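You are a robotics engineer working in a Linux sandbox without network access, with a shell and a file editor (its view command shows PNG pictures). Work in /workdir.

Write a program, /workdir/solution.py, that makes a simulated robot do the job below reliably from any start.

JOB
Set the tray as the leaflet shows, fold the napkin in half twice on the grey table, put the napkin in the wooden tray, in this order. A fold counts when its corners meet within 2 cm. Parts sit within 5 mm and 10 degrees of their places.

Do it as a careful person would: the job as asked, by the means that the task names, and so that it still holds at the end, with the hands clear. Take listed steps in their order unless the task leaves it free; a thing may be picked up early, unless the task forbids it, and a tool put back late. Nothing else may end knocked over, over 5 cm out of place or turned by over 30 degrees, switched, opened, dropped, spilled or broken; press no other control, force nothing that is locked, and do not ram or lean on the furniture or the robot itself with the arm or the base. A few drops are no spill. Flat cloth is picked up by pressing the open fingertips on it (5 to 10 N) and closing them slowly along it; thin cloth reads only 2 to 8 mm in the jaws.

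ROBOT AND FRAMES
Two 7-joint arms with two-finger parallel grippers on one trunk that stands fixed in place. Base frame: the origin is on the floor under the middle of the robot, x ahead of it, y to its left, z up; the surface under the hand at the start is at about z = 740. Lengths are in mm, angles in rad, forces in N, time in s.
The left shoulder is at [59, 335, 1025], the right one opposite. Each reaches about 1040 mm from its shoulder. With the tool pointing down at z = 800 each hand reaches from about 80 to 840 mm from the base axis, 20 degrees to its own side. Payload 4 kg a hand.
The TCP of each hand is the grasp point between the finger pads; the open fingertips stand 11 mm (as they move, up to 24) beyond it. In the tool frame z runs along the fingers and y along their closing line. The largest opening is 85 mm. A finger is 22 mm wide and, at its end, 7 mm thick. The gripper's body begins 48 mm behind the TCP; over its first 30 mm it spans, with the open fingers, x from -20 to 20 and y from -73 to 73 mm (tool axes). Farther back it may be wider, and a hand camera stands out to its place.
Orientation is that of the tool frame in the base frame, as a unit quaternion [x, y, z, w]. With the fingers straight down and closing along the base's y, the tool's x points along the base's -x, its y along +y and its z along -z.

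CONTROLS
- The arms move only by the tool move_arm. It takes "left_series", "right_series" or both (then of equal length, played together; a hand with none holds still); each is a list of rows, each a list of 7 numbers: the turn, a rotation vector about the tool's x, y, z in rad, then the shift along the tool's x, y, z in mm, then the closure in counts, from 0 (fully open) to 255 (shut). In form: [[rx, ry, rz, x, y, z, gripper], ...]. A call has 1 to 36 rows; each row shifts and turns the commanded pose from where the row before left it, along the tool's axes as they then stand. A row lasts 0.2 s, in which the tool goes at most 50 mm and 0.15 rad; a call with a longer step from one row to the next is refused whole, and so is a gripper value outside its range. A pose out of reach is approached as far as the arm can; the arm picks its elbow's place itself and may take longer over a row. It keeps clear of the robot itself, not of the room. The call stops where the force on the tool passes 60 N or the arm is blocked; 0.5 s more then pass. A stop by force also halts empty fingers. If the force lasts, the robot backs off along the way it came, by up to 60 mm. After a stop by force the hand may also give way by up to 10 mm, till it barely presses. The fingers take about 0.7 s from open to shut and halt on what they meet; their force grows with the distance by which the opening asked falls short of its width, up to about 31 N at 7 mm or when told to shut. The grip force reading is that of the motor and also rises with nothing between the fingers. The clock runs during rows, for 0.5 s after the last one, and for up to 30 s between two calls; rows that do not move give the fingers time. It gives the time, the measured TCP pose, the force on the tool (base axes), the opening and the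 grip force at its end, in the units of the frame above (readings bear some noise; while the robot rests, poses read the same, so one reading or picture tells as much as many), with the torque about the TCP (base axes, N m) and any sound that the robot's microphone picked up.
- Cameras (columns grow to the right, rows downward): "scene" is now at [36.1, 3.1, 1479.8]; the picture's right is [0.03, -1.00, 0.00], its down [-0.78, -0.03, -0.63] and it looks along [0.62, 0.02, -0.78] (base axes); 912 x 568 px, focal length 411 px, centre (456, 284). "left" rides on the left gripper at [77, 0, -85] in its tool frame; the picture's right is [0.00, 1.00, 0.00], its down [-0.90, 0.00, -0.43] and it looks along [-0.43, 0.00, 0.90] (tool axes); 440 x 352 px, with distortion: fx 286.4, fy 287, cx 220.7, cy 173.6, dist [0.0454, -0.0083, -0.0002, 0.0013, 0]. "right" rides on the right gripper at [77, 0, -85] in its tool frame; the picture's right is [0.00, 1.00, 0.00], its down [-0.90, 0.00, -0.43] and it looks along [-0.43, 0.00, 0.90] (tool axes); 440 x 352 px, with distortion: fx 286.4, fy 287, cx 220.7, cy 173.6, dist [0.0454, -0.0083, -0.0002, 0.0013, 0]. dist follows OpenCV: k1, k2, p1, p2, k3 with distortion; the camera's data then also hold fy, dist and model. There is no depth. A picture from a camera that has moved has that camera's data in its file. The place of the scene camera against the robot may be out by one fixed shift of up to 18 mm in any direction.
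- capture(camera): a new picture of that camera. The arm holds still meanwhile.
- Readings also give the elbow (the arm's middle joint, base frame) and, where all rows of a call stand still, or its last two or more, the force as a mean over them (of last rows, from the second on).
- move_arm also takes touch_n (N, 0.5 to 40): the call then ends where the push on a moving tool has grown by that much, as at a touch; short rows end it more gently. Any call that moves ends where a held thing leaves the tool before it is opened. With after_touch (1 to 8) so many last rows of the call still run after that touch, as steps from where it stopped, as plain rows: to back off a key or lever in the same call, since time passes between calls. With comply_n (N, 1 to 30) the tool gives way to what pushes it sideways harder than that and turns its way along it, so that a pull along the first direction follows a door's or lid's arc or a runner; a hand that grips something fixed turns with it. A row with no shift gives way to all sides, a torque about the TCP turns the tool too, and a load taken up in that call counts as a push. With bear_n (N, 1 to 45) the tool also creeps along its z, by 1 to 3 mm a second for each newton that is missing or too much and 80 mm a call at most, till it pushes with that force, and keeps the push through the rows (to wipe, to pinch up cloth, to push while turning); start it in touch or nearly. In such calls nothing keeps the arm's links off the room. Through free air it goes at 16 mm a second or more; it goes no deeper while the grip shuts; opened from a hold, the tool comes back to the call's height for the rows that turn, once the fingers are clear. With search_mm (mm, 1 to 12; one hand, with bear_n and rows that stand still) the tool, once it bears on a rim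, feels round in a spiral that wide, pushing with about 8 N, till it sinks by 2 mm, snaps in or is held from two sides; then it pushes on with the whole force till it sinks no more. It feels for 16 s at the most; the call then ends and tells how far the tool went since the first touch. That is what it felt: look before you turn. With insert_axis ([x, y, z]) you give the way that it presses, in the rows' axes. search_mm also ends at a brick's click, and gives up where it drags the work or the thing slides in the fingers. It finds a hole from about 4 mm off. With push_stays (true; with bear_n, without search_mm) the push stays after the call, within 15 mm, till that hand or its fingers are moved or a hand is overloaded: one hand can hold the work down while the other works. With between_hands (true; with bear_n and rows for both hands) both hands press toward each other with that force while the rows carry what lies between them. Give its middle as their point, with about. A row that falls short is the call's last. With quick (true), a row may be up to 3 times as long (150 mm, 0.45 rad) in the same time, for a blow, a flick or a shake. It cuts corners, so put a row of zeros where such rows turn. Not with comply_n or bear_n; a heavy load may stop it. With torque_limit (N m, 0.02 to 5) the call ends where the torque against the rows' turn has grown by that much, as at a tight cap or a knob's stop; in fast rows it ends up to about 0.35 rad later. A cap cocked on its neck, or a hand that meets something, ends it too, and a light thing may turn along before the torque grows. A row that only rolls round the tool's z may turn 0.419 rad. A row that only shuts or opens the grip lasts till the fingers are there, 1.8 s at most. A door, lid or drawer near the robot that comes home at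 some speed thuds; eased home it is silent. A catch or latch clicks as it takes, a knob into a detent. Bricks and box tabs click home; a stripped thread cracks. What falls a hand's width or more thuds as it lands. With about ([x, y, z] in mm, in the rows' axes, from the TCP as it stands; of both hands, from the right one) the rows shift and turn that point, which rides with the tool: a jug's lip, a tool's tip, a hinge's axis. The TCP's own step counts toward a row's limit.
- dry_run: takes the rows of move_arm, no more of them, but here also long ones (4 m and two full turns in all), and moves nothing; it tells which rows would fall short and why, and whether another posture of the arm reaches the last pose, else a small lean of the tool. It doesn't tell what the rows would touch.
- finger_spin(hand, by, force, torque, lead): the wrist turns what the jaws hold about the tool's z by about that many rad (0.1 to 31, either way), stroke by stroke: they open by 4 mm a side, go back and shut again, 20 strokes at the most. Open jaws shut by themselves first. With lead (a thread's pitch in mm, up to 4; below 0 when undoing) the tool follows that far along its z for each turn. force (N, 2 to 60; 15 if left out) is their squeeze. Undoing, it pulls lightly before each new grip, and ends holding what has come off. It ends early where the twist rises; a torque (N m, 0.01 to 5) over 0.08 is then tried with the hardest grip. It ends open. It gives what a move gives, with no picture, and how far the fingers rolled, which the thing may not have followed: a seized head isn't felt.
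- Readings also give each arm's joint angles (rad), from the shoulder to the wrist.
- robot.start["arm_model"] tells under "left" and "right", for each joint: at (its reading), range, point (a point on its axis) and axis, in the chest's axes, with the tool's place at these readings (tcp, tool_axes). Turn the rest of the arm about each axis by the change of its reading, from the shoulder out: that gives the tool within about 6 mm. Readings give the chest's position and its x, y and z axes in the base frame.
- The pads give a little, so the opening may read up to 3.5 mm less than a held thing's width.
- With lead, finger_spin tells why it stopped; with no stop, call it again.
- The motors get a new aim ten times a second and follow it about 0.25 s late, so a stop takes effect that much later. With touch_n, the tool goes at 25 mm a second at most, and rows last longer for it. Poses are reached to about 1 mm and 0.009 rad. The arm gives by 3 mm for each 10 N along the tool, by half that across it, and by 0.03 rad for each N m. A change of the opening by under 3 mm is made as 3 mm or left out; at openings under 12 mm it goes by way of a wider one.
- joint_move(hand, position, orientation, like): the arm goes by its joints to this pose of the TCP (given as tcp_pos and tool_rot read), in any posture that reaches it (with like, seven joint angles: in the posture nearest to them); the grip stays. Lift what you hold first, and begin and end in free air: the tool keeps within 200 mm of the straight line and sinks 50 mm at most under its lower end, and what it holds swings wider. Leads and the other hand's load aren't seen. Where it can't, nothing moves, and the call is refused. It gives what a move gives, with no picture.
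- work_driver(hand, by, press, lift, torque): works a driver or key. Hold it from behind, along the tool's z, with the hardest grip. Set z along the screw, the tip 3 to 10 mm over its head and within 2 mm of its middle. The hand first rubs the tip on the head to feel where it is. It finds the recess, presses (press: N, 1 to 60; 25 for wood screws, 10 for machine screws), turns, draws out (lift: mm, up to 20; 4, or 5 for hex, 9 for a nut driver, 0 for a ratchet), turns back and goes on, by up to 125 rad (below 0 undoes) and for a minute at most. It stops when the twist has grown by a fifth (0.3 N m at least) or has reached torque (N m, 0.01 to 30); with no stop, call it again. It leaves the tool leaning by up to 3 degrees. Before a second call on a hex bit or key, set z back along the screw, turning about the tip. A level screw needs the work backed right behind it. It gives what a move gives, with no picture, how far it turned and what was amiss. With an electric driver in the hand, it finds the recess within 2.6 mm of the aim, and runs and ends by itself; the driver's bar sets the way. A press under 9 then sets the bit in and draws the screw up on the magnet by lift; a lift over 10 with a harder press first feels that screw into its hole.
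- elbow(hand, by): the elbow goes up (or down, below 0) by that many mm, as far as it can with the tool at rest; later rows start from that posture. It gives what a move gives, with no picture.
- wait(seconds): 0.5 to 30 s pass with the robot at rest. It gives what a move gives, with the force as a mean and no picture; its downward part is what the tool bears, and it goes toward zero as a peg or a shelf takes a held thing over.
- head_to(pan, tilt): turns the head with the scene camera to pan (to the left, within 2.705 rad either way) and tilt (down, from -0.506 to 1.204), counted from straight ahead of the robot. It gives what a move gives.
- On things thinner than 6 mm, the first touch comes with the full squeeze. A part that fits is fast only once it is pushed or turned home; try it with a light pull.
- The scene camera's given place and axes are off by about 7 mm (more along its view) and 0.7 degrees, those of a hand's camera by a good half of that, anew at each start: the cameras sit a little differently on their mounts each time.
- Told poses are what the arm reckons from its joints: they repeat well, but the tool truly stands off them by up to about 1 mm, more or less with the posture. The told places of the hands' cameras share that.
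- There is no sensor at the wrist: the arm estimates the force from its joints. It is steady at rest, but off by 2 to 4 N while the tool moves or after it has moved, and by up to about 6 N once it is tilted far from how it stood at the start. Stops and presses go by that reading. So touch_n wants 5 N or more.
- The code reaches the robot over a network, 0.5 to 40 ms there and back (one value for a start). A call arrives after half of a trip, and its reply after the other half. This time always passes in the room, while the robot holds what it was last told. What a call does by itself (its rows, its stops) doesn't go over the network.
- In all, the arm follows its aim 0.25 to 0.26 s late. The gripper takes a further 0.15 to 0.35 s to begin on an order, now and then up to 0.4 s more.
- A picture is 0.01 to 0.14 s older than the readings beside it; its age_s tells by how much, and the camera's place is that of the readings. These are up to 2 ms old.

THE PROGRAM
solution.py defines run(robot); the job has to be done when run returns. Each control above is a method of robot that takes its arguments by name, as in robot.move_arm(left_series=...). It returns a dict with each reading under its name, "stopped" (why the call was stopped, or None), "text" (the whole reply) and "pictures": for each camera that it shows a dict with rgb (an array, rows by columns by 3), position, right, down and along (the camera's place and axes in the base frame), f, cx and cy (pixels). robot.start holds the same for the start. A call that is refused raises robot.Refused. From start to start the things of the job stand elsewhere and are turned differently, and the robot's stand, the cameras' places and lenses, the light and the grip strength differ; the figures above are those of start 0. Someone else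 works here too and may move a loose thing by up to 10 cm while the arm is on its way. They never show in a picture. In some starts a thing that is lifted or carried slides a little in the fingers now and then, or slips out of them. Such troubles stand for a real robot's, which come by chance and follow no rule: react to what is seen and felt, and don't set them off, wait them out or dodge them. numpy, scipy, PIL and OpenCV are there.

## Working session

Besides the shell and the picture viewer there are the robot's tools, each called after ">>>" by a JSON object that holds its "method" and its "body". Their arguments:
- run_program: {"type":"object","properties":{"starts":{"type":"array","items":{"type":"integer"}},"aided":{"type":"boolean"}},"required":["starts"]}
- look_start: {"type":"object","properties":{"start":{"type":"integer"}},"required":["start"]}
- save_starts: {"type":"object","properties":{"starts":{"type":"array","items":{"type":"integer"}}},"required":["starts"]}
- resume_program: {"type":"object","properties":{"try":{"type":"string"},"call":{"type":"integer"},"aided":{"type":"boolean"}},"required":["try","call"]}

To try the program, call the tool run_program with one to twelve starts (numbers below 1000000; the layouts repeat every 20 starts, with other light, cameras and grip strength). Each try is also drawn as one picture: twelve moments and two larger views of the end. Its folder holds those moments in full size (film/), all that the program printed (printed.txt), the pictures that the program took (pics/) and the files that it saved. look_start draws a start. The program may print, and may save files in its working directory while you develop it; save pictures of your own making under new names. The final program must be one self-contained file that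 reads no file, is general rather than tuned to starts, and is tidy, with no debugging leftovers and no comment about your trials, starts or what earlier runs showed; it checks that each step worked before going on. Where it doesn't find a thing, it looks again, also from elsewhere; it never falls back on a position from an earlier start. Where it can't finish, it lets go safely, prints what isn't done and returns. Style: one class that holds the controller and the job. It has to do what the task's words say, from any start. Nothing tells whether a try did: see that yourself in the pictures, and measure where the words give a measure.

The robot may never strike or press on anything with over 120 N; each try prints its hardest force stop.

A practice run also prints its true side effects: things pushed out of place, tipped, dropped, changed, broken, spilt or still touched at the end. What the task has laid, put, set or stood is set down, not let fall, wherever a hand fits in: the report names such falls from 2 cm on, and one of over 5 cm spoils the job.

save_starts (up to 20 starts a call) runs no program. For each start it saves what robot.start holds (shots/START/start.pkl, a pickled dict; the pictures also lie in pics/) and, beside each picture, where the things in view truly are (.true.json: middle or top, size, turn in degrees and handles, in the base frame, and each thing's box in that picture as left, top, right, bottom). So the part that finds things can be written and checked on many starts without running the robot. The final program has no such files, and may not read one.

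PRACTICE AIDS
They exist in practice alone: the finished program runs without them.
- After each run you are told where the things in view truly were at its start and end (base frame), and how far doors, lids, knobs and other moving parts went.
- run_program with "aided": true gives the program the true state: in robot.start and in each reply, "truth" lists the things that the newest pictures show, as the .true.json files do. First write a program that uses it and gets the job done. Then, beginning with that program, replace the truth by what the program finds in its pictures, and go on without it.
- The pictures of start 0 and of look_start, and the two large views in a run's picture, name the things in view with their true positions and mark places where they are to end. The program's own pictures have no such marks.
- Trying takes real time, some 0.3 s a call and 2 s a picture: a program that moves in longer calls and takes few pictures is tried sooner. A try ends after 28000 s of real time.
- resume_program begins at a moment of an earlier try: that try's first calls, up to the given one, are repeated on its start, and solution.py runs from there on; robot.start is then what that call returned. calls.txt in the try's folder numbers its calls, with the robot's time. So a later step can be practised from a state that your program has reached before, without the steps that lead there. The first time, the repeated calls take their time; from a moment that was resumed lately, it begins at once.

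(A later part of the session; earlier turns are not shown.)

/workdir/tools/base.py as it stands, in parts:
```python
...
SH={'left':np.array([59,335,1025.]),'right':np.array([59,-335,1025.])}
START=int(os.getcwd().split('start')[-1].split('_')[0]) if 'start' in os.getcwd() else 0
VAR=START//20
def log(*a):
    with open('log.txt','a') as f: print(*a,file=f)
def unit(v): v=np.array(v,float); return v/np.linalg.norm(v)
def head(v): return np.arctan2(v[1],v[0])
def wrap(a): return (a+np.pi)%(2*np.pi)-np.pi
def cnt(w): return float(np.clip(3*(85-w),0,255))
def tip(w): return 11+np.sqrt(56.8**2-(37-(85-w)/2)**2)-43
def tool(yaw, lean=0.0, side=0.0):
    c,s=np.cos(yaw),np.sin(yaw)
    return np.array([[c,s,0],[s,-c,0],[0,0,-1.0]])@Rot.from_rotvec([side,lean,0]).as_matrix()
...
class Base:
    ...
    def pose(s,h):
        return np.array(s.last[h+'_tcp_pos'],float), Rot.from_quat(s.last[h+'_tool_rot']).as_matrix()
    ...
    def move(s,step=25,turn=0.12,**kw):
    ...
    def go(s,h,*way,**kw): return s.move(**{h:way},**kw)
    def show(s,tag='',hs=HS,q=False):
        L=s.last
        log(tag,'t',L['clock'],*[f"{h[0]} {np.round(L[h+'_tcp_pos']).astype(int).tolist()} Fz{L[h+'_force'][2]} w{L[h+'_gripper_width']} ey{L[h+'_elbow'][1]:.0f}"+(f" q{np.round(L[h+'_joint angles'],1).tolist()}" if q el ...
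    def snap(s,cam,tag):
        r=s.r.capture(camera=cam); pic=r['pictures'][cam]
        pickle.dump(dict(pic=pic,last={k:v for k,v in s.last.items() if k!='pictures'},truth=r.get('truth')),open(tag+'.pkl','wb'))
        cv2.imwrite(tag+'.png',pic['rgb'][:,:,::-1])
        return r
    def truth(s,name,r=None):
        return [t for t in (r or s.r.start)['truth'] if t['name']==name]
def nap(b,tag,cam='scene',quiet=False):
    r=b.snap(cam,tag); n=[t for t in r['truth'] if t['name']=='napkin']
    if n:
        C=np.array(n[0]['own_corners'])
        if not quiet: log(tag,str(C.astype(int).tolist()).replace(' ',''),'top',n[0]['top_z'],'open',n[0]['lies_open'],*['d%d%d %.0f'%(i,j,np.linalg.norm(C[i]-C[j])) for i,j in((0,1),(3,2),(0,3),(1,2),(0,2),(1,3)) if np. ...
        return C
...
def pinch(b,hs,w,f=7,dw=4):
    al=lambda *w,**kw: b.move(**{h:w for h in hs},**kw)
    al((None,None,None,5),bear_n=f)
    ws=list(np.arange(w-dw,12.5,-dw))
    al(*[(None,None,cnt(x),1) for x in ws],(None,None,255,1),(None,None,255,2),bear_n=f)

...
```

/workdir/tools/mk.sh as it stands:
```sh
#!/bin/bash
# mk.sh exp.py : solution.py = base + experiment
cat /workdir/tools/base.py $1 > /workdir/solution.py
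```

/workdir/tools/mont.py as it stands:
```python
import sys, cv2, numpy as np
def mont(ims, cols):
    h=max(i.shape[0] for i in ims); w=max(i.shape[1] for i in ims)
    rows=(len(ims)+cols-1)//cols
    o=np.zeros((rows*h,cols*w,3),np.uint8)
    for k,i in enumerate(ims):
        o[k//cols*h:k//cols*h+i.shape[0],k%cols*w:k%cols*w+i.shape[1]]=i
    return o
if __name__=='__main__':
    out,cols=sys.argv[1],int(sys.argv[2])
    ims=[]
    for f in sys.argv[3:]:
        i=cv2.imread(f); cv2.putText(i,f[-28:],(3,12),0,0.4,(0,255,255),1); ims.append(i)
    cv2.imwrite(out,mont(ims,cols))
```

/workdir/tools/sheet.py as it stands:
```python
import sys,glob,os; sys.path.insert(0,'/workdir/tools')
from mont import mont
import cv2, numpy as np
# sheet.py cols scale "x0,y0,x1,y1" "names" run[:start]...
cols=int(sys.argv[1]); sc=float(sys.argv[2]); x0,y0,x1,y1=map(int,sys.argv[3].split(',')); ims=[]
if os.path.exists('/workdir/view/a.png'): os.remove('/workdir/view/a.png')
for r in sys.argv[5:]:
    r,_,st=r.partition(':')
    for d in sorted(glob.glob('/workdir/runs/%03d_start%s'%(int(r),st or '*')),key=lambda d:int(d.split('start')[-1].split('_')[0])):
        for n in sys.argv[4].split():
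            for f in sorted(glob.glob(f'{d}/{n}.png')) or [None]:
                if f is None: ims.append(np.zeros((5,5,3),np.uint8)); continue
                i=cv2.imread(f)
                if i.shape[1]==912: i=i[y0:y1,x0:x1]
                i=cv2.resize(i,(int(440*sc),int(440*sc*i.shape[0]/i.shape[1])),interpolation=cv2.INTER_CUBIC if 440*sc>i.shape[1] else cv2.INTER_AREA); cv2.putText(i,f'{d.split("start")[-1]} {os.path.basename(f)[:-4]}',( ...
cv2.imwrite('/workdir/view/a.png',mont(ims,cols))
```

View /workdir/start0/pics/000_scene.png

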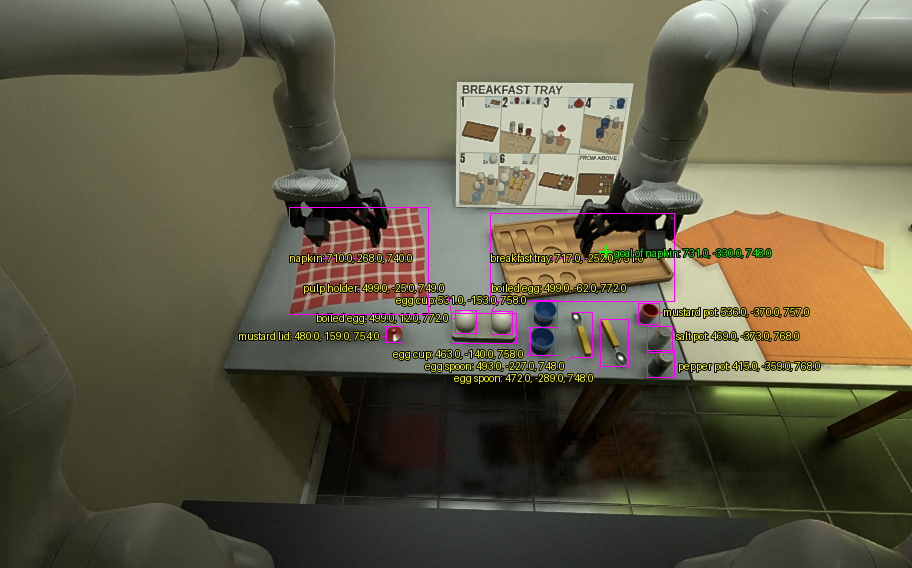

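```bash
cd /workdir; ls runs/002_start0 shots/0 shots/0/pics view; python3 -c "
import json
d=json.load(open('shots/0/pics/000_scene.true.json'))
print(type(d))
for t in (d if isinstance(d,list) else d.get('things',d)): print(t)
" | cut -c1-420
```

```text
runs/002_start0:
calls.txt
cups1.pkl
cups1.png
film
film.png
leaf1.pkl
leaf1.png
leaf2.pkl
leaf2.png
leaf3.pkl
leaf3.png
lid1.pkl
lid1.png
lid2.pkl
lid2.png
pics
pots1.pkl
pots1.png
pots2.pkl
pots2.png
printed.txt
sc.pkl
sc.png
solution.py
spoons1.pkl
spoons1.png
tray1.pkl
tray1.png
tray2.pkl
tray2.png

shots/0:
pics
start.pkl

shots/0/pics:
000_left.json
000_left.png
000_left.true.json
000_right.json
000_right.png
000_right.true.json
000_scene.json
000_scene.png
000_scene.true.json

view:
a.png
b.png
leaf.png
m0.png
m10.png
<class 'dict'>
{'name': 'breakfast tray', 'centre': [717.0, -252.0, 751.0], 'size': [380.0, 230.0, 22.0], 'yaw': 100.0, 'tilt': 0, 'foot_top_z': [740.0, 762.0], 'box': [490, 213, 674, 301]}
{'name': 'egg cup', 'centre': [463.0, -140.0, 758.0], 'size': [48.0, 48.0, 36.0], 'yaw': 90.0, 'tilt': 0, 'foot_top_z': [740.0, 776.0], 'box': [530, 327, 555, 355]}
{'name': 'boiled egg', 'centre': [499.0, 12.0, 772.0], 'size': [43.0, 43.0, 56.0], 'yaw': 90.0, 'tilt': 0, 'foot_top_z': [744.0, 800.0], 'box': [455, 310, 476, 333]}
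{'name': 'egg cup', 'centre': [531.0, -153.0, 758.0], 'size': [48.0, 48.0, 36.0], 'yaw': 90.0, 'tilt': 0, 'foot_top_z': [740.0, 776.0], 'box': [533, 300, 557, 327]}
{'name': 'boiled egg', 'centre': [499.0, -62.0, 772.0], 'size': [43.0, 43.0, 56.0], 'yaw': 90.0, 'tilt': 0, 'foot_top_z': [744.0, 800.0], 'box': [491, 311, 512, 334]}
{'name': 'egg spoon', 'centre': [493.0, -227.0, 748.0], 'size': [22.0, 105.0, 16.0], 'yaw': -84.0, 'tilt': 0, 'foot_top_z': [740.0, 756.0], 'box': [571, 312, 592, 357]}
{'name': 'egg spoon', 'centre': [472.0, -289.0, 748.0], 'size': [22.0, 105.0, 16.0], 'yaw': 102.0, 'tilt': 0, 'foot_top_z': [740.0, 756.0], 'box': [600, 319, 628, 366]}
{'name': 'salt pot', 'centre': [469.0, -373.0, 768.0], 'size': [30.0, 30.0, 57.0], 'yaw': -24.0, 'tilt': 0, 'foot_top_z': [740.0, 797.0], 'box': [647, 326, 672, 352]}
{'name': 'pepper pot', 'centre': [415.0, -359.0, 768.0], 'size': [30.0, 30.0, 57.0], 'yaw': 13.0, 'tilt': 0, 'foot_top_z': [740.0, 797.0], 'box': [647, 350, 674, 377]}
{'name': 'mustard pot', 'centre': [536.0, -370.0, 757.0], 'size': [35.0, 35.0, 34.0], 'yaw': -4.0, 'tilt': 0, 'foot_top_z': [740.0, 774.0], 'box': [638, 303, 659, 324]}
{'name': 'mustard lid', 'centre': [480.0, 159.0, 754.0], 'size': [35.0, 35.0, 28.0], 'yaw': 70.0, 'tilt': 0, 'foot_top_z': [740.0, 768.0], 'box': [386, 326, 403, 342]}
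{'name': 'napkin', 'centre': [710.0, 268.0, 740.0], 'corners': [[528.0, 395.0, 741.0], [582.0, 97.0, 741.0], [882.0, 146.0, 741.0], [827.0, 444.0, 741.0]], 'top_z': 742.0, 'own_corners': [[528.0, 395.0, 741.0], [582.0, 97.0, 741.0], [882.0, 146.0, 741.0], [827.0, 444.0, 741.0]], 'lies_open': 1.0, 'box': [289, 207, 428, 314]}
{'name': 'grey table', 'top': [747.0, 34.0, 740.0], 'size': [907.0, 690.0], 'yaw': 90.0}
{'name': 'wooden tray', 'top': [731.0, -330.0, 748.0], 'size': [202.0, 212.0], 'yaw': 100.0}
{'name': 'pulp holder', 'centre': [499.0, -25.0, 749.0], 'size': [132.0, 60.0, 18.0], 'yaw': 90.0, 'tilt': 0, 'foot_top_z': [740.0, 758.0], 'box': [451, 313, 516, 343]}
```

```bash
cd /workdir; python3 tools/sheet.py 3 1.0 0,0,912,568 "tray1 tray2 pots1 pots2 spoons1 cups1 lid1 lid2 leaf3" 2
```

```text
(no output)
```

View /workdir/view/a.png

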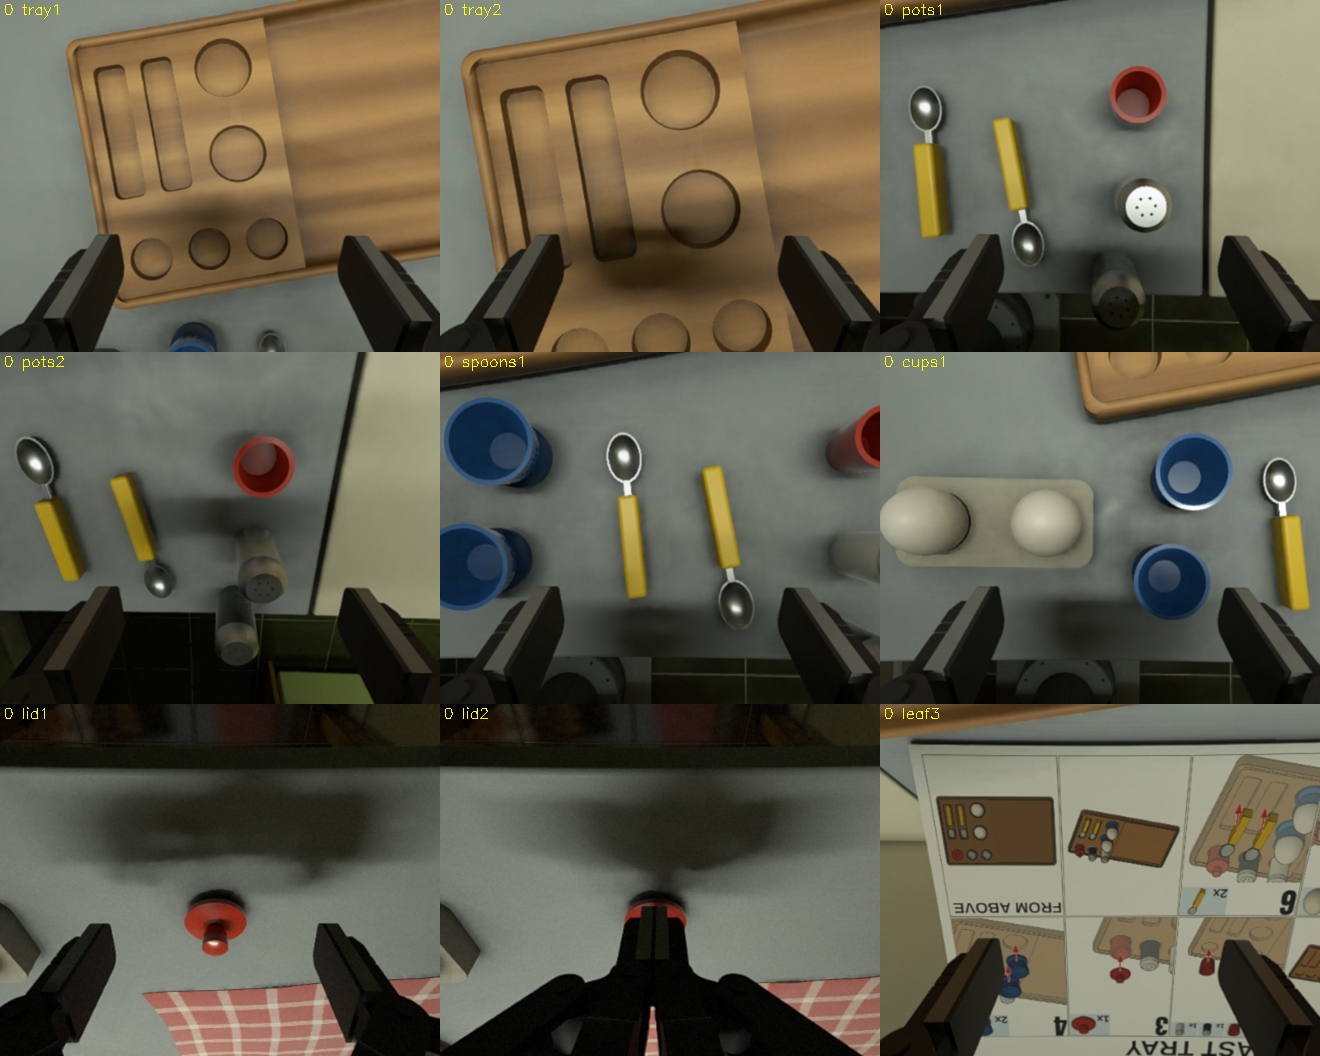

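View /workdir/view/leaf.png

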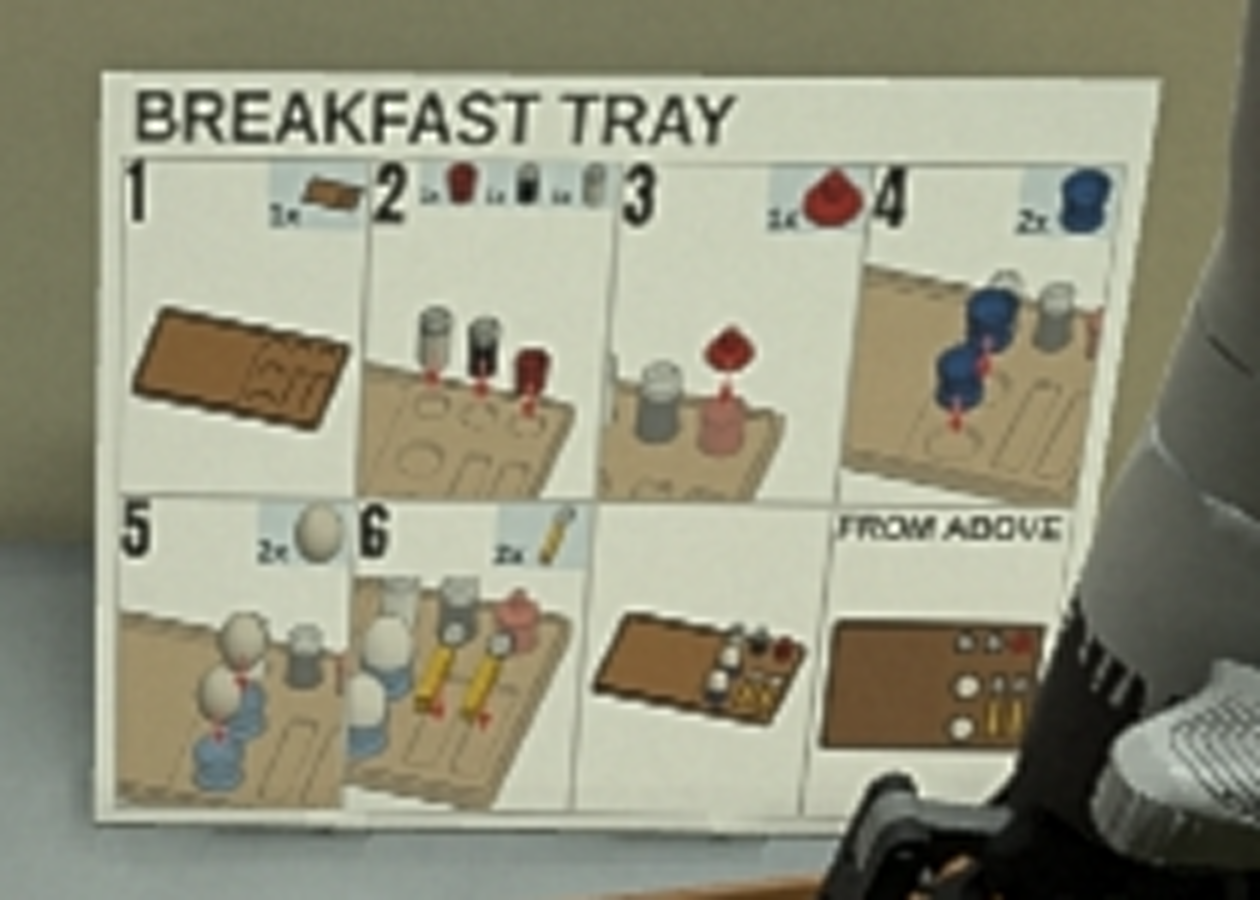

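```bash
cd /workdir; cat > tools/rect.py <<'E'
import numpy as np, cv2, pickle
def project(pic,P):
    P=np.asarray(P,float); d=P-np.array(pic['position'])
    x=d@np.array(pic['right']); y=d@np.array(pic['down']); z=d@np.array(pic['along'])
    x=x/z;y=y/z
    if 'dist' in pic and pic['dist'] is not None:
        k1,k2,p1,p2,k3=pic['dist']; r2=x*x+y*y; k=1+k1*r2+k2*r2**2+k3*r2**3
        x,y=x*k+2*p1*x*y+p2*(r2+2*x*x), y*k+p1*(r2+2*y*y)+2*p2*x*y
    return np.stack([pic['f']*x+pic['cx'],pic.get('fy',pic['f'])*y+pic['cy']],-1)
def rect(pic,c,yaw,z,xr,yr,s):
    a,b=np.meshgrid(np.arange(xr[0],xr[1],1/s),np.arange(yr[1],yr[0],-1/s))
    co,si=np.cos(yaw),np.sin(yaw)
    P=np.stack([c[0]+co*a-si*b,c[1]+si*a+co*b,np.full_like(a,z)],-1)
    uv=project(pic,P).astype(np.float32)
    return cv2.remap(pic['rgb'],uv[...,0]-0.5,uv[...,1]-0.5,cv2.INTER_CUBIC)
E
python3 - <<'E'
import sys; sys.path.insert(0,'tools')
from rect import *; from mont import mont
ims=[]
for n in ('tray1','tray2'):
    d=pickle.load(open(f'runs/002_start0/{n}.pkl','rb')); pic=d['pic']
    print({k:v for k,v in pic.items() if k!='rgb'})
    t=[t for t in d['truth'] if t['name']=='breakfast tray'][0]; print(t)
    im=rect(pic,t['centre'],np.radians(t['yaw']),756,(0,200),(-125,125),3.4)[:,:,::-1].copy()
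    for x in range(0,200,20): cv2.line(im,(int(x*3.4),0),(int(x*3.4),850),(255,255,0),1); cv2.putText(im,str(x),(int(x*3.4)+2,12),0,0.4,(0,255,255))
    for y in range(-120,125,20): cv2.line(im,(0,int((125-y)*3.4)),(680,int((125-y)*3.4)),(255,255,0),1); cv2.putText(im,str(y),(2,int((125-y)*3.4)),0,0.4,(0,255,255))
    ims.append(im)
cv2.imwrite('view/a.png',mont(ims,2))
E
```

```text
{'position': array([ 684. , -179.8, 1008.6]), 'right': array([ 5.3e-03, -1.0e+00,  4.0e-04]), 'down': array([-1.    , -0.0054,  0.0069]), 'along': array([-6.9e-03, -5.0e-04, -1.0e+00]), 'f': 286.4, 'cx': 220.7, 'cy': 173.6, 'fy': 287.0, 'dist': array([ 0.0454, -0.0083, -0.0002,  0.0013,  0.    ]), 'model': 'radial', 'age_s': 0.036}
{'name': 'breakfast tray', 'centre': [717.0, -252.0, 751.0], 'size': [380.0, 230.0, 22.0], 'yaw': 100.0, 'tilt': 0, 'foot_top_z': [740.0, 762.0]}
{'position': array([ 722.6, -169.4,  939.6]), 'right': array([ 6.2e-03, -1.0e+00,  7.0e-04]), 'down': array([-1.    , -0.0062,  0.0072]), 'along': array([-7.2e-03, -8.0e-04, -1.0e+00]), 'f': 286.4, 'cx': 220.7, 'cy': 173.6, 'fy': 287.0, 'dist': array([ 0.0454, -0.0083, -0.0002,  0.0013,  0.    ]), 'model': 'radial', 'age_s': 0.028}
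{'name': 'breakfast tray', 'centre': [717.0, -252.0, 751.0], 'size': [380.0, 230.0, 22.0], 'yaw': 100.0, 'tilt': 0, 'foot_top_z': [740.0, 762.0]}
```

View /workdir/view/a.png

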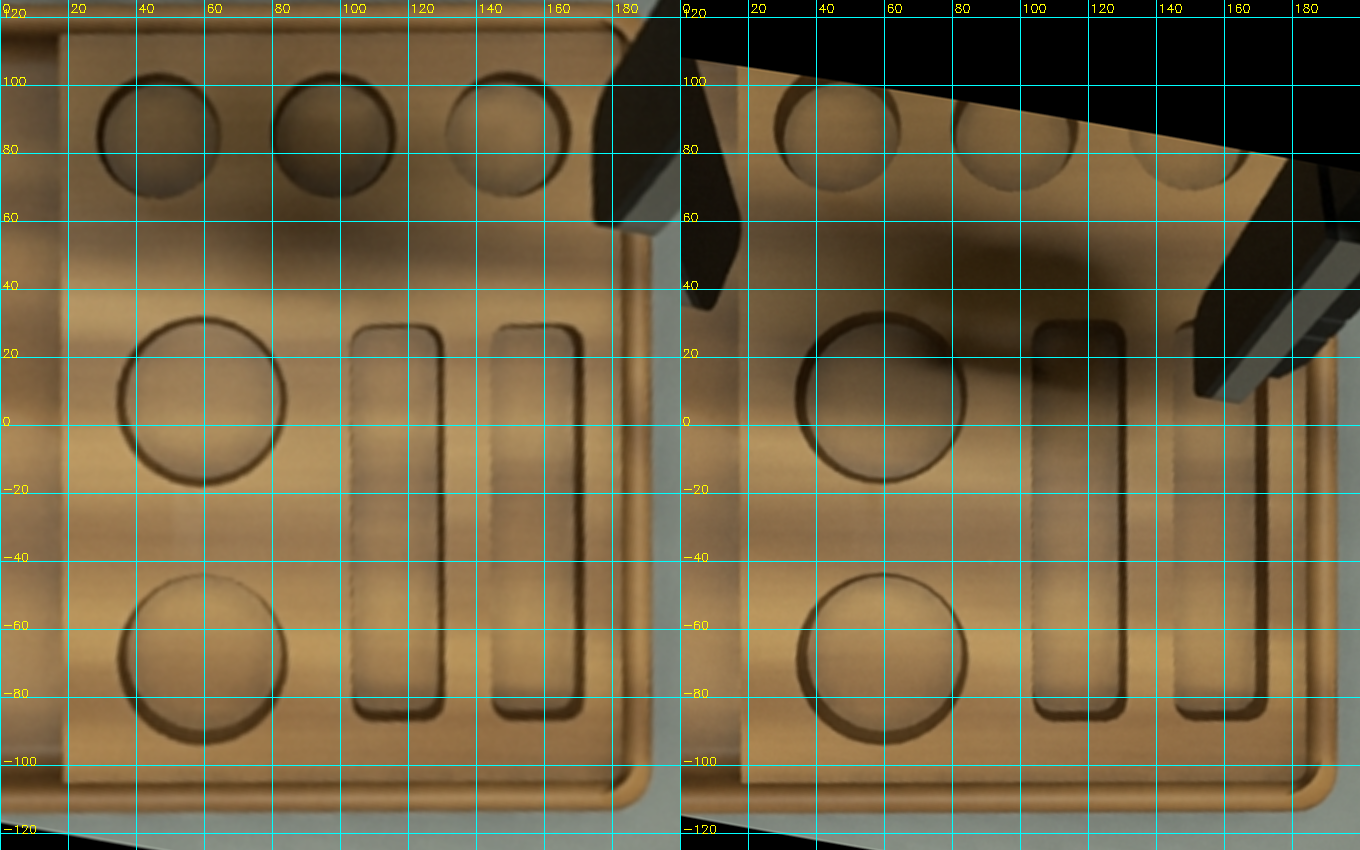

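```bash
cd /workdir; python3 - <<'E'
import json,pickle,numpy as np
s=pickle.load(open('shots/0/start.pkl','rb'))
print([j['range'] for j in s['arm_model']['right']['joints']] if 'joints' in s['arm_model']['right'] else s['arm_model']['right'])
for k in range(20):
    d=json.load(open(f'shots/{k}/pics/000_scene.true.json')); T=d['things'] if 'things' in d else d
    g=lambda n:[t for t in T if t['name']==n]
    i=lambda v:'%d,%d'%(v[0],v[1])
    n=g('napkin')[0]; C=np.array(n['own_corners']); e=C[2]-C[1]+C[3]-C[0]; a=(np.degrees(np.arctan2(e[1],e[0]))+45)%90-45
    tr=g('breakfast tray')[0]; h=g('pulp holder')[0]
    print(k,'T',i(g('grey table')[0]['top']),'tray',i(tr['centre']),int(tr['yaw']),'comp',i(g('wooden tray')[0]['top']),'hold',i(h['centre']),int(h['yaw']),'nap',i(n['centre']),int(a),'lid',i(g('mustard lid')[0]['centre']),'sp',[int(t['yaw']) for t in g('egg spoon')])
E
```

```text
{'at': [-0.40335, 0.58591, -1.05418, 1.53886, 0.51889, 1.32191, 2.43892], 'range': [[-3.05433, 3.05433], [-2.19911, 2.19911], [-3.05433, 3.05433], [0.03491, 2.53073], [-3.05433, 3.05433], [-2.04204, 2.04204], [-3.05433, 3.05433]], 'point': [[60.0, -330.0, -128.4], [57.9, -334.9, 0.0], [162.4, -386.5, 175.3], [266.4, -427.4, 353.6], [416.7, -291.2, 305.3], [494.5, -224.3, 279.2], [494.4, -224.1, 111.8]], 'axis': [[0.0, 0.0, 1.0], [0.3926, 0.9197, 0.0], [-0.5086, 0.2171, -0.8332], [-0.4724, 0.7386, 0.4809], [-0.7356, -0.631, 0.2464], [-0.651, 0.7591, 0.0003], [0.0003, -0.0001, 1.0]], 'slides': [False, False, False, False, False, False, False], 'tcp': [494.3, -224.1, -30.3], 'tool_axes': [[-1.0, -0.0061, 0.0003], [-0.0061, 1.0, 0.0001], [-0.0003, 0.0001, -1.0]]}
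0 T 747,34 tray 717,-252 100 comp 731,-330 hold 499,-25 90 nap 710,268 9 lid 480,159 sp [-84, 102]
1 T 647,34 tray 617,-150 -84 comp 608,-70 hold 374,-24 82 nap 594,258 2 lid 357,143 sp [0, 91]
2 T 747,34 tray 723,-246 87 comp 719,-326 hold 476,-38 68 nap 712,258 -11 lid 473,147 sp [-89, -95]
3 T 647,34 tray 603,-129 -91 comp 604,-49 hold 368,-31 92 nap 601,273 6 lid 302,87 sp [82, -88]
4 T 597,34 tray 572,-165 -84 comp 564,-86 hold 368,9 89 nap 570,256 1 lid 305,192 sp [-90, -89]
5 T 697,134 tray 644,-90 87 comp 640,-170 hold 436,62 69 nap 635,379 5 lid 411,200 sp [-92, -96]
6 T 597,84 tray 580,-93 93 comp 584,-173 hold 310,71 85 nap 512,347 0 lid 308,180 sp [-84, 171]
7 T 747,34 tray 738,-137 -88 comp 736,-57 hold 482,2 93 nap 716,256 -10 lid 459,127 sp [-94, -89]
8 T 647,84 tray 635,-83 -87 comp 630,-3 hold 385,12 110 nap 562,340 5 lid 342,256 sp [-93, 22]
9 T 747,34 tray 732,-153 -92 comp 735,-73 hold 541,-19 94 nap 697,264 -21 lid 474,97 sp [-99, -90]
10 T 597,34 tray 565,-252 -87 comp 561,-172 hold 340,5 117 nap 532,280 4 lid 491,25 sp [-97, -89]
11 T 647,34 tray 612,-140 -97 comp 621,-60 hold 398,0 81 nap 577,242 0 lid 350,147 sp [-96, -92]
12 T 647,34 tray 616,-148 -91 comp 618,-68 hold 436,-46 96 nap 592,283 7 lid 374,94 sp [-88, -116]
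13 T 697,34 tray 659,-137 -92 comp 661,-57 hold 406,3 85 nap 605,246 -3 lid 401,203 sp [-100, -97]
14 T 747,34 tray 710,-151 -94 comp 716,-71 hold 517,-5 84 nap 686,256 -1 lid 477,215 sp [-97, -88]
15 T 647,84 tray 598,-92 -87 comp 594,-12 hold 388,22 88 nap 551,303 7 lid 333,150 sp [-98, 178]
16 T 747,134 tray 698,-54 -91 comp 699,26 hold 455,79 84 nap 682,334 -8 lid 449,274 sp [-97, -88]
17 T 747,34 tray 722,-145 -88 comp 719,-65 hold 458,24 94 nap 691,238 -4 lid 459,150 sp [-95, -102]
18 T 697,84 tray 679,-93 -85 comp 672,-13 hold 426,21 108 nap 637,301 -7 lid 405,136 sp [-89, -87]
19 T 747,34 tray 723,-129 -90 comp 724,-49 hold 550,-25 93 nap 706,262 -10 lid 474,105 sp [-92, -166]
```

```bash
cd /workdir; cat > exp/e8.py <<'E'
def main(b):
    b.r.head_to(pan=0,tilt=0.7)
    b.move(left=[([450,330,1000],)],right=[([470,-40,1120],tool(np.pi/2,0,0.25),cnt(36))])
    b.snap('scene','g1')
    b.move(right=[([470,-40,1120],tool(0,-0.25),cnt(36))]); b.snap('scene','g2')
    b.move(right=[([470,-40,1120],tool(0,-0.25),cnt(60))]); b.snap('scene','g3')
E
bash tools/mk.sh exp/e8.py
```

```text
(no output)
```

>>> {"method": "run_program", "body": {"starts": [4], "aided": true}}

```text
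start 4: the program ran to its end; ended at 10 s after 7 calls; force stops 0; side effects: none; picture: runs/010_start4/film.png
truly, at the start (base frame, mm): breakfast tray middle [572.0, -165.0, 751.0], turned -84.0 degrees; egg cup middle [310.0, -127.0, 758.0], turned 23.0 degrees; boiled egg middle [369.0, 46.0, 772.0], turned 89.0 degrees; egg cup middle [399.0, -145.0, 758.0], turned 91.0 degrees; boiled egg middle [289.0, 62.0, 768.0], turned -154.0 degrees; egg spoon middle [369.0, -223.0, 748.0], turned -90.0 degrees; egg spoon middle [355.0, -280.0, 748.0], turned -89.0 degrees; salt pot middle [351.0, -337.0, 768.0], turned 45.0 degrees; pepper pot middle [273.0, -414.0, 768.0], turned 68.0 degrees; mustard pot middle [371.0, -397.0, 757.0], turned 17.0 degrees; mustard lid middle [305.0, 192.0, 754.0], turned 4.0 degrees; napkin middle [570.0, 256.0, 740.0], its own corners [[405.0, 405.0, 741.0], [421.0, 103.0, 741.0], [725.0, 113.0, 741.0], [709.0, 415.0, 741.0]], 100% lying open; grey table top [597.0, 34.0, 740.0], turned 90.0 degrees; wooden tray top [564.0, -86.0, 748.0], turned -84.0 degrees; pulp holder middle [368.0, 9.0, 749.0], turned 89.0 degrees; breakfast leaflet middle [828.0, -180.0, 873.0], turned -91.0 degrees
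truly, at the end (base frame, mm): breakfast tray middle [572.0, -165.0, 751.0], turned -84.0 degrees; egg cup middle [310.0, -127.0, 758.0], turned 23.0 degrees; boiled egg middle [369.0, 46.0, 772.0], turned 89.0 degrees; egg cup middle [399.0, -145.0, 758.0], turned 91.0 degrees; boiled egg middle [289.0, 62.0, 768.0], turned -154.0 degrees; egg spoon middle [369.0, -223.0, 748.0], turned -90.0 degrees; egg spoon middle [355.0, -280.0, 748.0], turned -89.0 degrees; salt pot middle [351.0, -337.0, 768.0], turned 45.0 degrees; pepper pot middle [273.0, -414.0, 768.0], turned 68.0 degrees; mustard pot middle [371.0, -397.0, 757.0], turned 17.0 degrees; mustard lid middle [305.0, 192.0, 754.0], turned 4.0 degrees; napkin middle [570.0, 256.0, 740.0], its own corners [[405.0, 405.0, 741.0], [421.0, 103.0, 741.0], [725.0, 113.0, 741.0], [709.0, 415.0, 741.0]], 100% lying open; grey table top [597.0, 34.0, 740.0], turned 90.0 degrees; wooden tray top [564.0, -86.0, 748.0], turned -84.0 degrees; pulp holder middle [368.0, 9.0, 749.0], turned 89.0 degrees
```

```bash
cd /workdir; python3 - <<'E'
import sys; sys.path.insert(0,'tools')
from rect import *; from mont import mont
from scipy.spatial.transform import Rotation as Rot
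ims=[]
for n,ax in (('g1',0),('g2',1),('g3',1)):
    d=pickle.load(open(f'runs/010_start4/{n}.pkl','rb')); pic=d['pic']; L=d['last']
    p=np.array(L['right_tcp_pos']); R=Rot.from_quat(L['right_tool_rot']).as_matrix(); s=2
    a,b=np.meshgrid(np.arange(-110,120,1/s),np.arange(-260,40,1/s))
    P=p+a[...,None]*R[:,ax]+b[...,None]*R[:,2]
    uv=project(pic,P).astype(np.float32); im=cv2.remap(pic['rgb'],uv[...,0]-.5,uv[...,1]-.5,cv2.INTER_CUBIC)[:,:,::-1]
    im=(255*(im/255.)**0.55).astype(np.uint8).copy()
    for x in range(-100,120,20): cv2.line(im,((x+110)*s,0),((x+110)*s,600),(255,255,0),1); cv2.putText(im,str(x),((x+110)*s+2,12),0,0.35,(0,255,255))
    for y in range(-240,40,20): cv2.line(im,(0,(y+260)*s),(460,(y+260)*s),(255,255,0),1); cv2.putText(im,str(y),(2,(y+260)*s),0,0.35,(0,255,255))
    ims.append(im)
cv2.imwrite('view/a.png',mont(ims,3))
E
```

```text
(no output)
```

View /workdir/view/a.png

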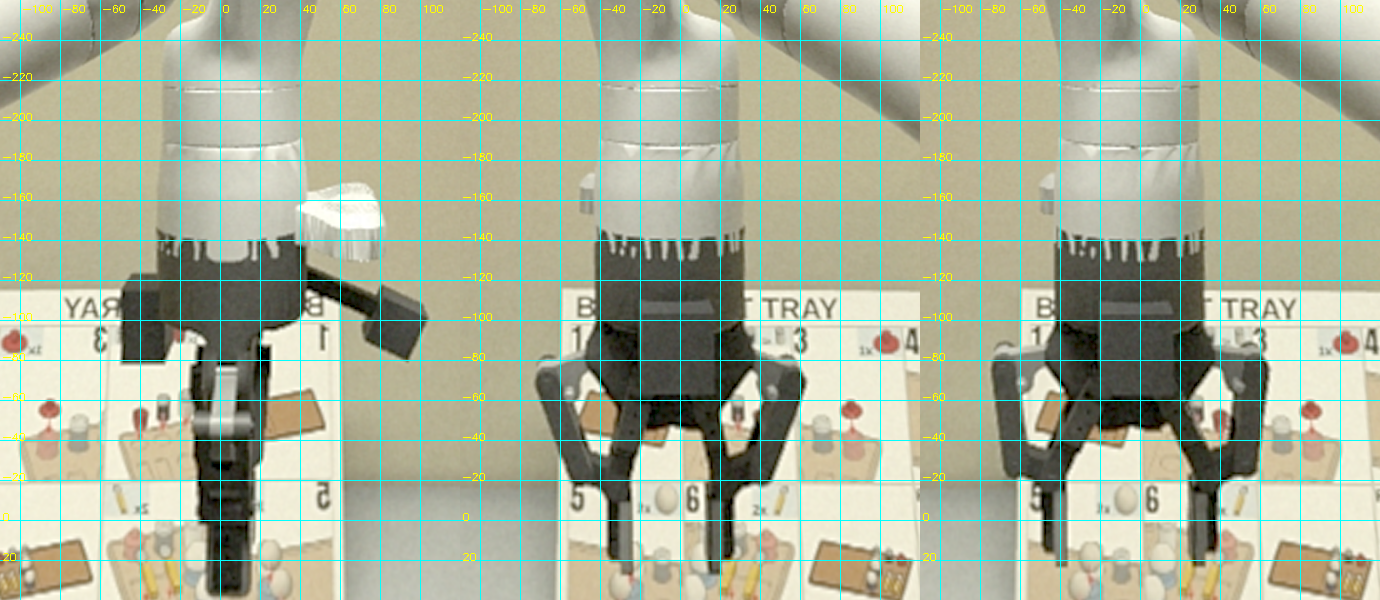

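```bash
cd /workdir; cat > tools/cloth.py <<'E'
def flat(v): return np.array([v[0],v[1],0.0])
def perp(v): return np.array([-v[1],v[0],0.0])
def tilted(R,l):
    return Rot.from_rotvec(np.cross(Z,flat(l))).as_matrix()@R
def reach(h,pt,R0,l=(0,0,0),d=None,lim=712,w=0):
    """pose for fingertip point pt"""
    d=unit(flat(SH[h]-pt) if d is None else d)
    for a in np.arange(0,1.2,0.02):
        R=tilted(R0,np.array(l,float)+a*d)
        p=pt-tip(w)*R[:,2]
        if np.linalg.norm(p-309*R[:,2]-SH[h])<lim: break
    return p,R
def lid_away(b):
    c=np.array(b.truth('mustard lid')[0]['centre']); t=b.truth('breakfast tray')[0]; a=np.radians(t['yaw'])
    q=np.array(t['centre'])+np.array([np.cos(a),np.sin(a),0])*135
    R=tool(head(c-SH['right']),0.3); p=np.array([c[0],c[1],752])-tip(12)*R[:,2]
    b.move(left=[([450,330,1000],tool(1.0))],right=[([420,-200,950],tool(1.0,0.2))],step=40)
    b.go('right',(p+Z*80,R,cnt(40)),(p,),(None,None,255,1),(p+Z*100,),step=35)
    R=tool(0,0.3); p=np.array([q[0],q[1],773])-tip(12)*R[:,2]
    b.go('right',(p+Z*80,R),(p,),(None,None,cnt(40),1),(p+Z*100,),([400,-200,950],tool(0)),step=35)
def order(C):
    """near-right, far-right, far-left, near-left indices"""
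    d=C-C.mean(0); i=int(np.argmin(d[:,0]+d[:,1])); o=np.argsort(wrap(np.arctan2(d[:,1],d[:,0])-head(d[i])+0.1)%(2*np.pi)); return o
def predrag(b,C,shift,two):
    e=unit(C[3]-C[0]); v=-perp(e); m=(C[0]+C[3])/2+v*22; m[2]=740
    if two: P={'left':m+e*105,'right':m-e*115}; w=20; R={'left':tool(head(v)),'right':tool(head(v))}
    else: P={'left':m}; w=80; R={'left':tool(head(v))}
    G={h:reach(h,P[h]+Z*8,R[h],w=w) for h in P}
    b.move(**{h:[(G[h][0]+Z*90,G[h][1],cnt(w)),(G[h][0],),(None,None,None,1)] for h in P})
    b.move(**{h:[(None,None,None,4)] for h in P},bear_n=6)
    b.move(**{h:[(b.pose(h)[0]+shift,)] for h in P},bear_n=6,step=10); b.show('dragged')
    b.move(**{h:[(b.pose(h)[0]+Z*120,)] for h in P})
def take(b,tag,P,R0,L,w,f,scoop=None,D={}):
    G={}
    for h in HS:
        p,R=reach(h,P[h]+Z*7,R0[h],L[h],D.get(h),w=w); G[h]=(p+Z*11*abs(R[2,0]),R)
    b.move(**{h:[(G[h][0]+Z*100,G[h][1],None),(None,None,cnt(w),1),(G[h][0],),(None,None,None,1)] for h in HS},step=30)
    if scoop is None: pinch(b,HS,w,f)
    else:
        b.move(**{h:[(None,None,None,5)] for h in HS},bear_n=f)
        ws=list(np.arange(w-4,12.5,-4)); p0={h:b.pose(h)[0] for h in HS}
        b.move(**{h:[(p0[h]+scoop*(w-x)/2,None,cnt(x),1) for x in ws]+[(p0[h]+scoop*(w-4)/2,None,255,1),(None,None,255,2)] for h in HS},bear_n=f)
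    log(tag,'lean',[round(float(np.arccos(-G[h][1][2,2])),2) for h in HS]); b.show(tag+' shut')
def path(b,P,R0,L,u,pts,D={},**kw):
    b.move(**{h:[reach(h,P[h]+u*s+Z*z,R0[h],L[h]+u*a,D.get(h)) for s,z,a in pts] for h in HS},**kw)
def lay(b,tag,P,R0,L,u,H,end,back,D={},lean=0.25):
    path(b,P,R0,L,u,[(20-back,H,0),(70-back,H-35,0.05),(end-20,22,lean*0.9),(end,8,lean)],D,step=12); b.show(tag+' down')
    b.move(**{h:[(None,None,cnt(30),1)] for h in HS})
    path(b,P,R0,L,u,[(end+20,50,lean),(end+20,110,0.1)],D,step=20)
def gaps(tag,C,pairs,u,v):
    log(tag,'GAP',*['%d%d(u%+.0f v%+.0f)%.0f'%(i,j,(C[i]-C[j])@u,(C[i]-C[j])@v,np.linalg.norm(C[i]-C[j])) for i,j in pairs])
def view(b,tag,c):
    b.move(left=[reach('left',np.array([min(c[0],680)-20,min(c[1],280),880]),tool(0,0.44))+(0,)],right=[([400,-100 if c[1]>100 else -450,950],)],step=35); return nap(b,tag,'left')
def fold1(b,C,o,skew=0,w=45,f=8,bias=0):
    K=C[o]; near=(K[0]+K[3])/2; far=(K[1]+K[2])/2; v=unit(flat(far-near)); u=-perp(v)
    P={'right':flat(near)+v*15+740*Z+u*bias,'left':flat(far)-v*15+740*Z+u*bias}
    R0={'right':tool(head(v)),'left':tool(head(v))}; L={'left':np.zeros(3),'right':np.zeros(3)}
    vs=np.array([np.cos(head(v)+skew),np.sin(head(v)+skew),0])
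    take(b,'f1',P,{'right':tool(head(vs)),'left':R0['left']},L,w,f,D={'right':-vs,'left':-v})
    P={'right':P['right']-v*2,'left':P['left']+v*2}; H=152-w/2
    path(b,P,R0,L,u,[(0,30,0),(0,H+25,0),(-50,H+25,0)],step=15); b.show('f1 up'); nap(b,'f1up',quiet=True)
    lay(b,'f1',P,R0,L,u,H,137,50)
    C=view(b,'f1end',(near+far)/2+u*75); K=C[o]; gaps('f1',K,((0,3),(1,2)),u,v)
    return C,P['right']+u*152
def fold2(b,C,o,w=50,f=9,ln=0.2,bias=0):
    K=C[o]; near=(K[0]+K[3])/2; far=(K[1]+K[2])/2; u=unit(flat(near-far)); v=-perp(u); m=flat(near+far)/2+740*Z+u*bias
    P={'left':m-v*16,'right':m-v*(149-16)}
    R0={'left':tool(head(v)),'right':tool(head(-v))}; L={'left':v*ln,'right':-v*ln}
    take(b,'f2',P,R0,L,w,f,D={'left':v,'right':-v})
    P={'right':P['right']-v*2,'left':P['left']+v*2}; H=152-w/2
    path(b,P,R0,L,u,[(0,30,0),(0,H+25,0),(-70,H+25,0)],step=15); b.show('f2 up'); nap(b,'f2up',quiet=True)
    lay(b,'f2',P,R0,L,u,H,117,70)
    C=view(b,'f2end',m-v*75+u*55); K=C[o]; gaps('f2',K,((0,3),(1,2),(0,1),(3,2),(0,2),(3,1)),u,v)
    return C,u,v
def carry(b,C,o,u,v,w=45,f=8,scoop=True,out=6,ln=0.2):
    K=flat(C.mean(0))+740*Z; m=K+u*(148+out-w/2)
    P={'left':m-v*17,'right':m-v*(149-17)}
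    R0={'left':tool(head(v)),'right':tool(head(-v))}; L={'left':v*ln,'right':-v*ln}
    take(b,'c',P,R0,L,w,f,scoop=-u if scoop else None,D={'left':v,'right':-v})
    H=148+out-w+4 if scoop else 148+out-w+4; H+=0
    path(b,P,R0,L,u,[(0,30,0),(-60,H+10,0),(-60,H+110,0)],step=15); b.show('c up'); nap(b,'cup',quiet=True)
    t=b.truth('wooden tray')[0]; c=np.array(t['top']); a=np.radians(t['yaw']); X=np.array([np.cos(a),np.sin(a),0]); v2=X*np.sign(X[1]); u2=perp(v2)
    c=c-X*8; half=np.linalg.norm(P['left']-P['right'])/2+2
    P={'left':c+v2*half-u2*70,'right':c-v2*half-u2*70}; R0={'left':tool(head(v2)),'right':tool(head(-v2))}
    L={'left':v2*(0.1 if X[1]>0 else 0.3),'right':-v2*(0.3 if X[1]>0 else 0.05)}
    D={'left':u2+0.5*v2,'right':u2}
    path(b,P,R0,L,u2,[(40,H+100,0),(-10,H+25,0)],D,step=20); b.show('c over'); nap(b,'cover',quiet=True)
    lay(b,'c',P,R0,L,u2,H,H+8,15,D)
    b.move(left=[([450,200,1000],)],right=[reach('right',c+Z*140+u2*20,tool(0,0.44))+(0,)],step=35)
    C=nap(b,'cend','right'); gaps('c',C[o],((0,3),(1,2),(0,1),(3,2),(0,2),(3,1)),u2,v2); log('corner at',np.round([(C.mean(0)-c)@u2,(C.mean(0)-c)@v2]))
def prepare(b,mode):
    lid_away(b); C=nap(b,'n0'); o=order(C); c=C.mean(0)
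    if mode<2:
        T=b.truth('grey table')[0]['top']; hy=b.truth('pulp holder')[0]['centre'][1]+70
        shift=np.array([T[0]-345+25-C[:,0].min(),max(-40,min(0,hy+15-C[:,1].min())),0]); log('shift',shift)
        predrag(b,C[o],shift,mode==1); C=view(b,'n1',c+shift)
    return C,o
E
cat > exp/e9.py <<'E'
def main(b):
    C,o=prepare(b,VAR%3)
    C,_=fold1(b,C,o,skew=0.7 if VAR%3==2 else 0)
    C,u,v=fold2(b,C,o)
    carry(b,C,o,u,v,scoop=START%2==0)
E
cat > tools/mk.sh <<'E'
#!/bin/bash
cat /workdir/tools/base.py /workdir/tools/cloth.py $1 > /workdir/solution.py
E
bash tools/mk.sh exp/e9.py
```

```text
(no output)
```

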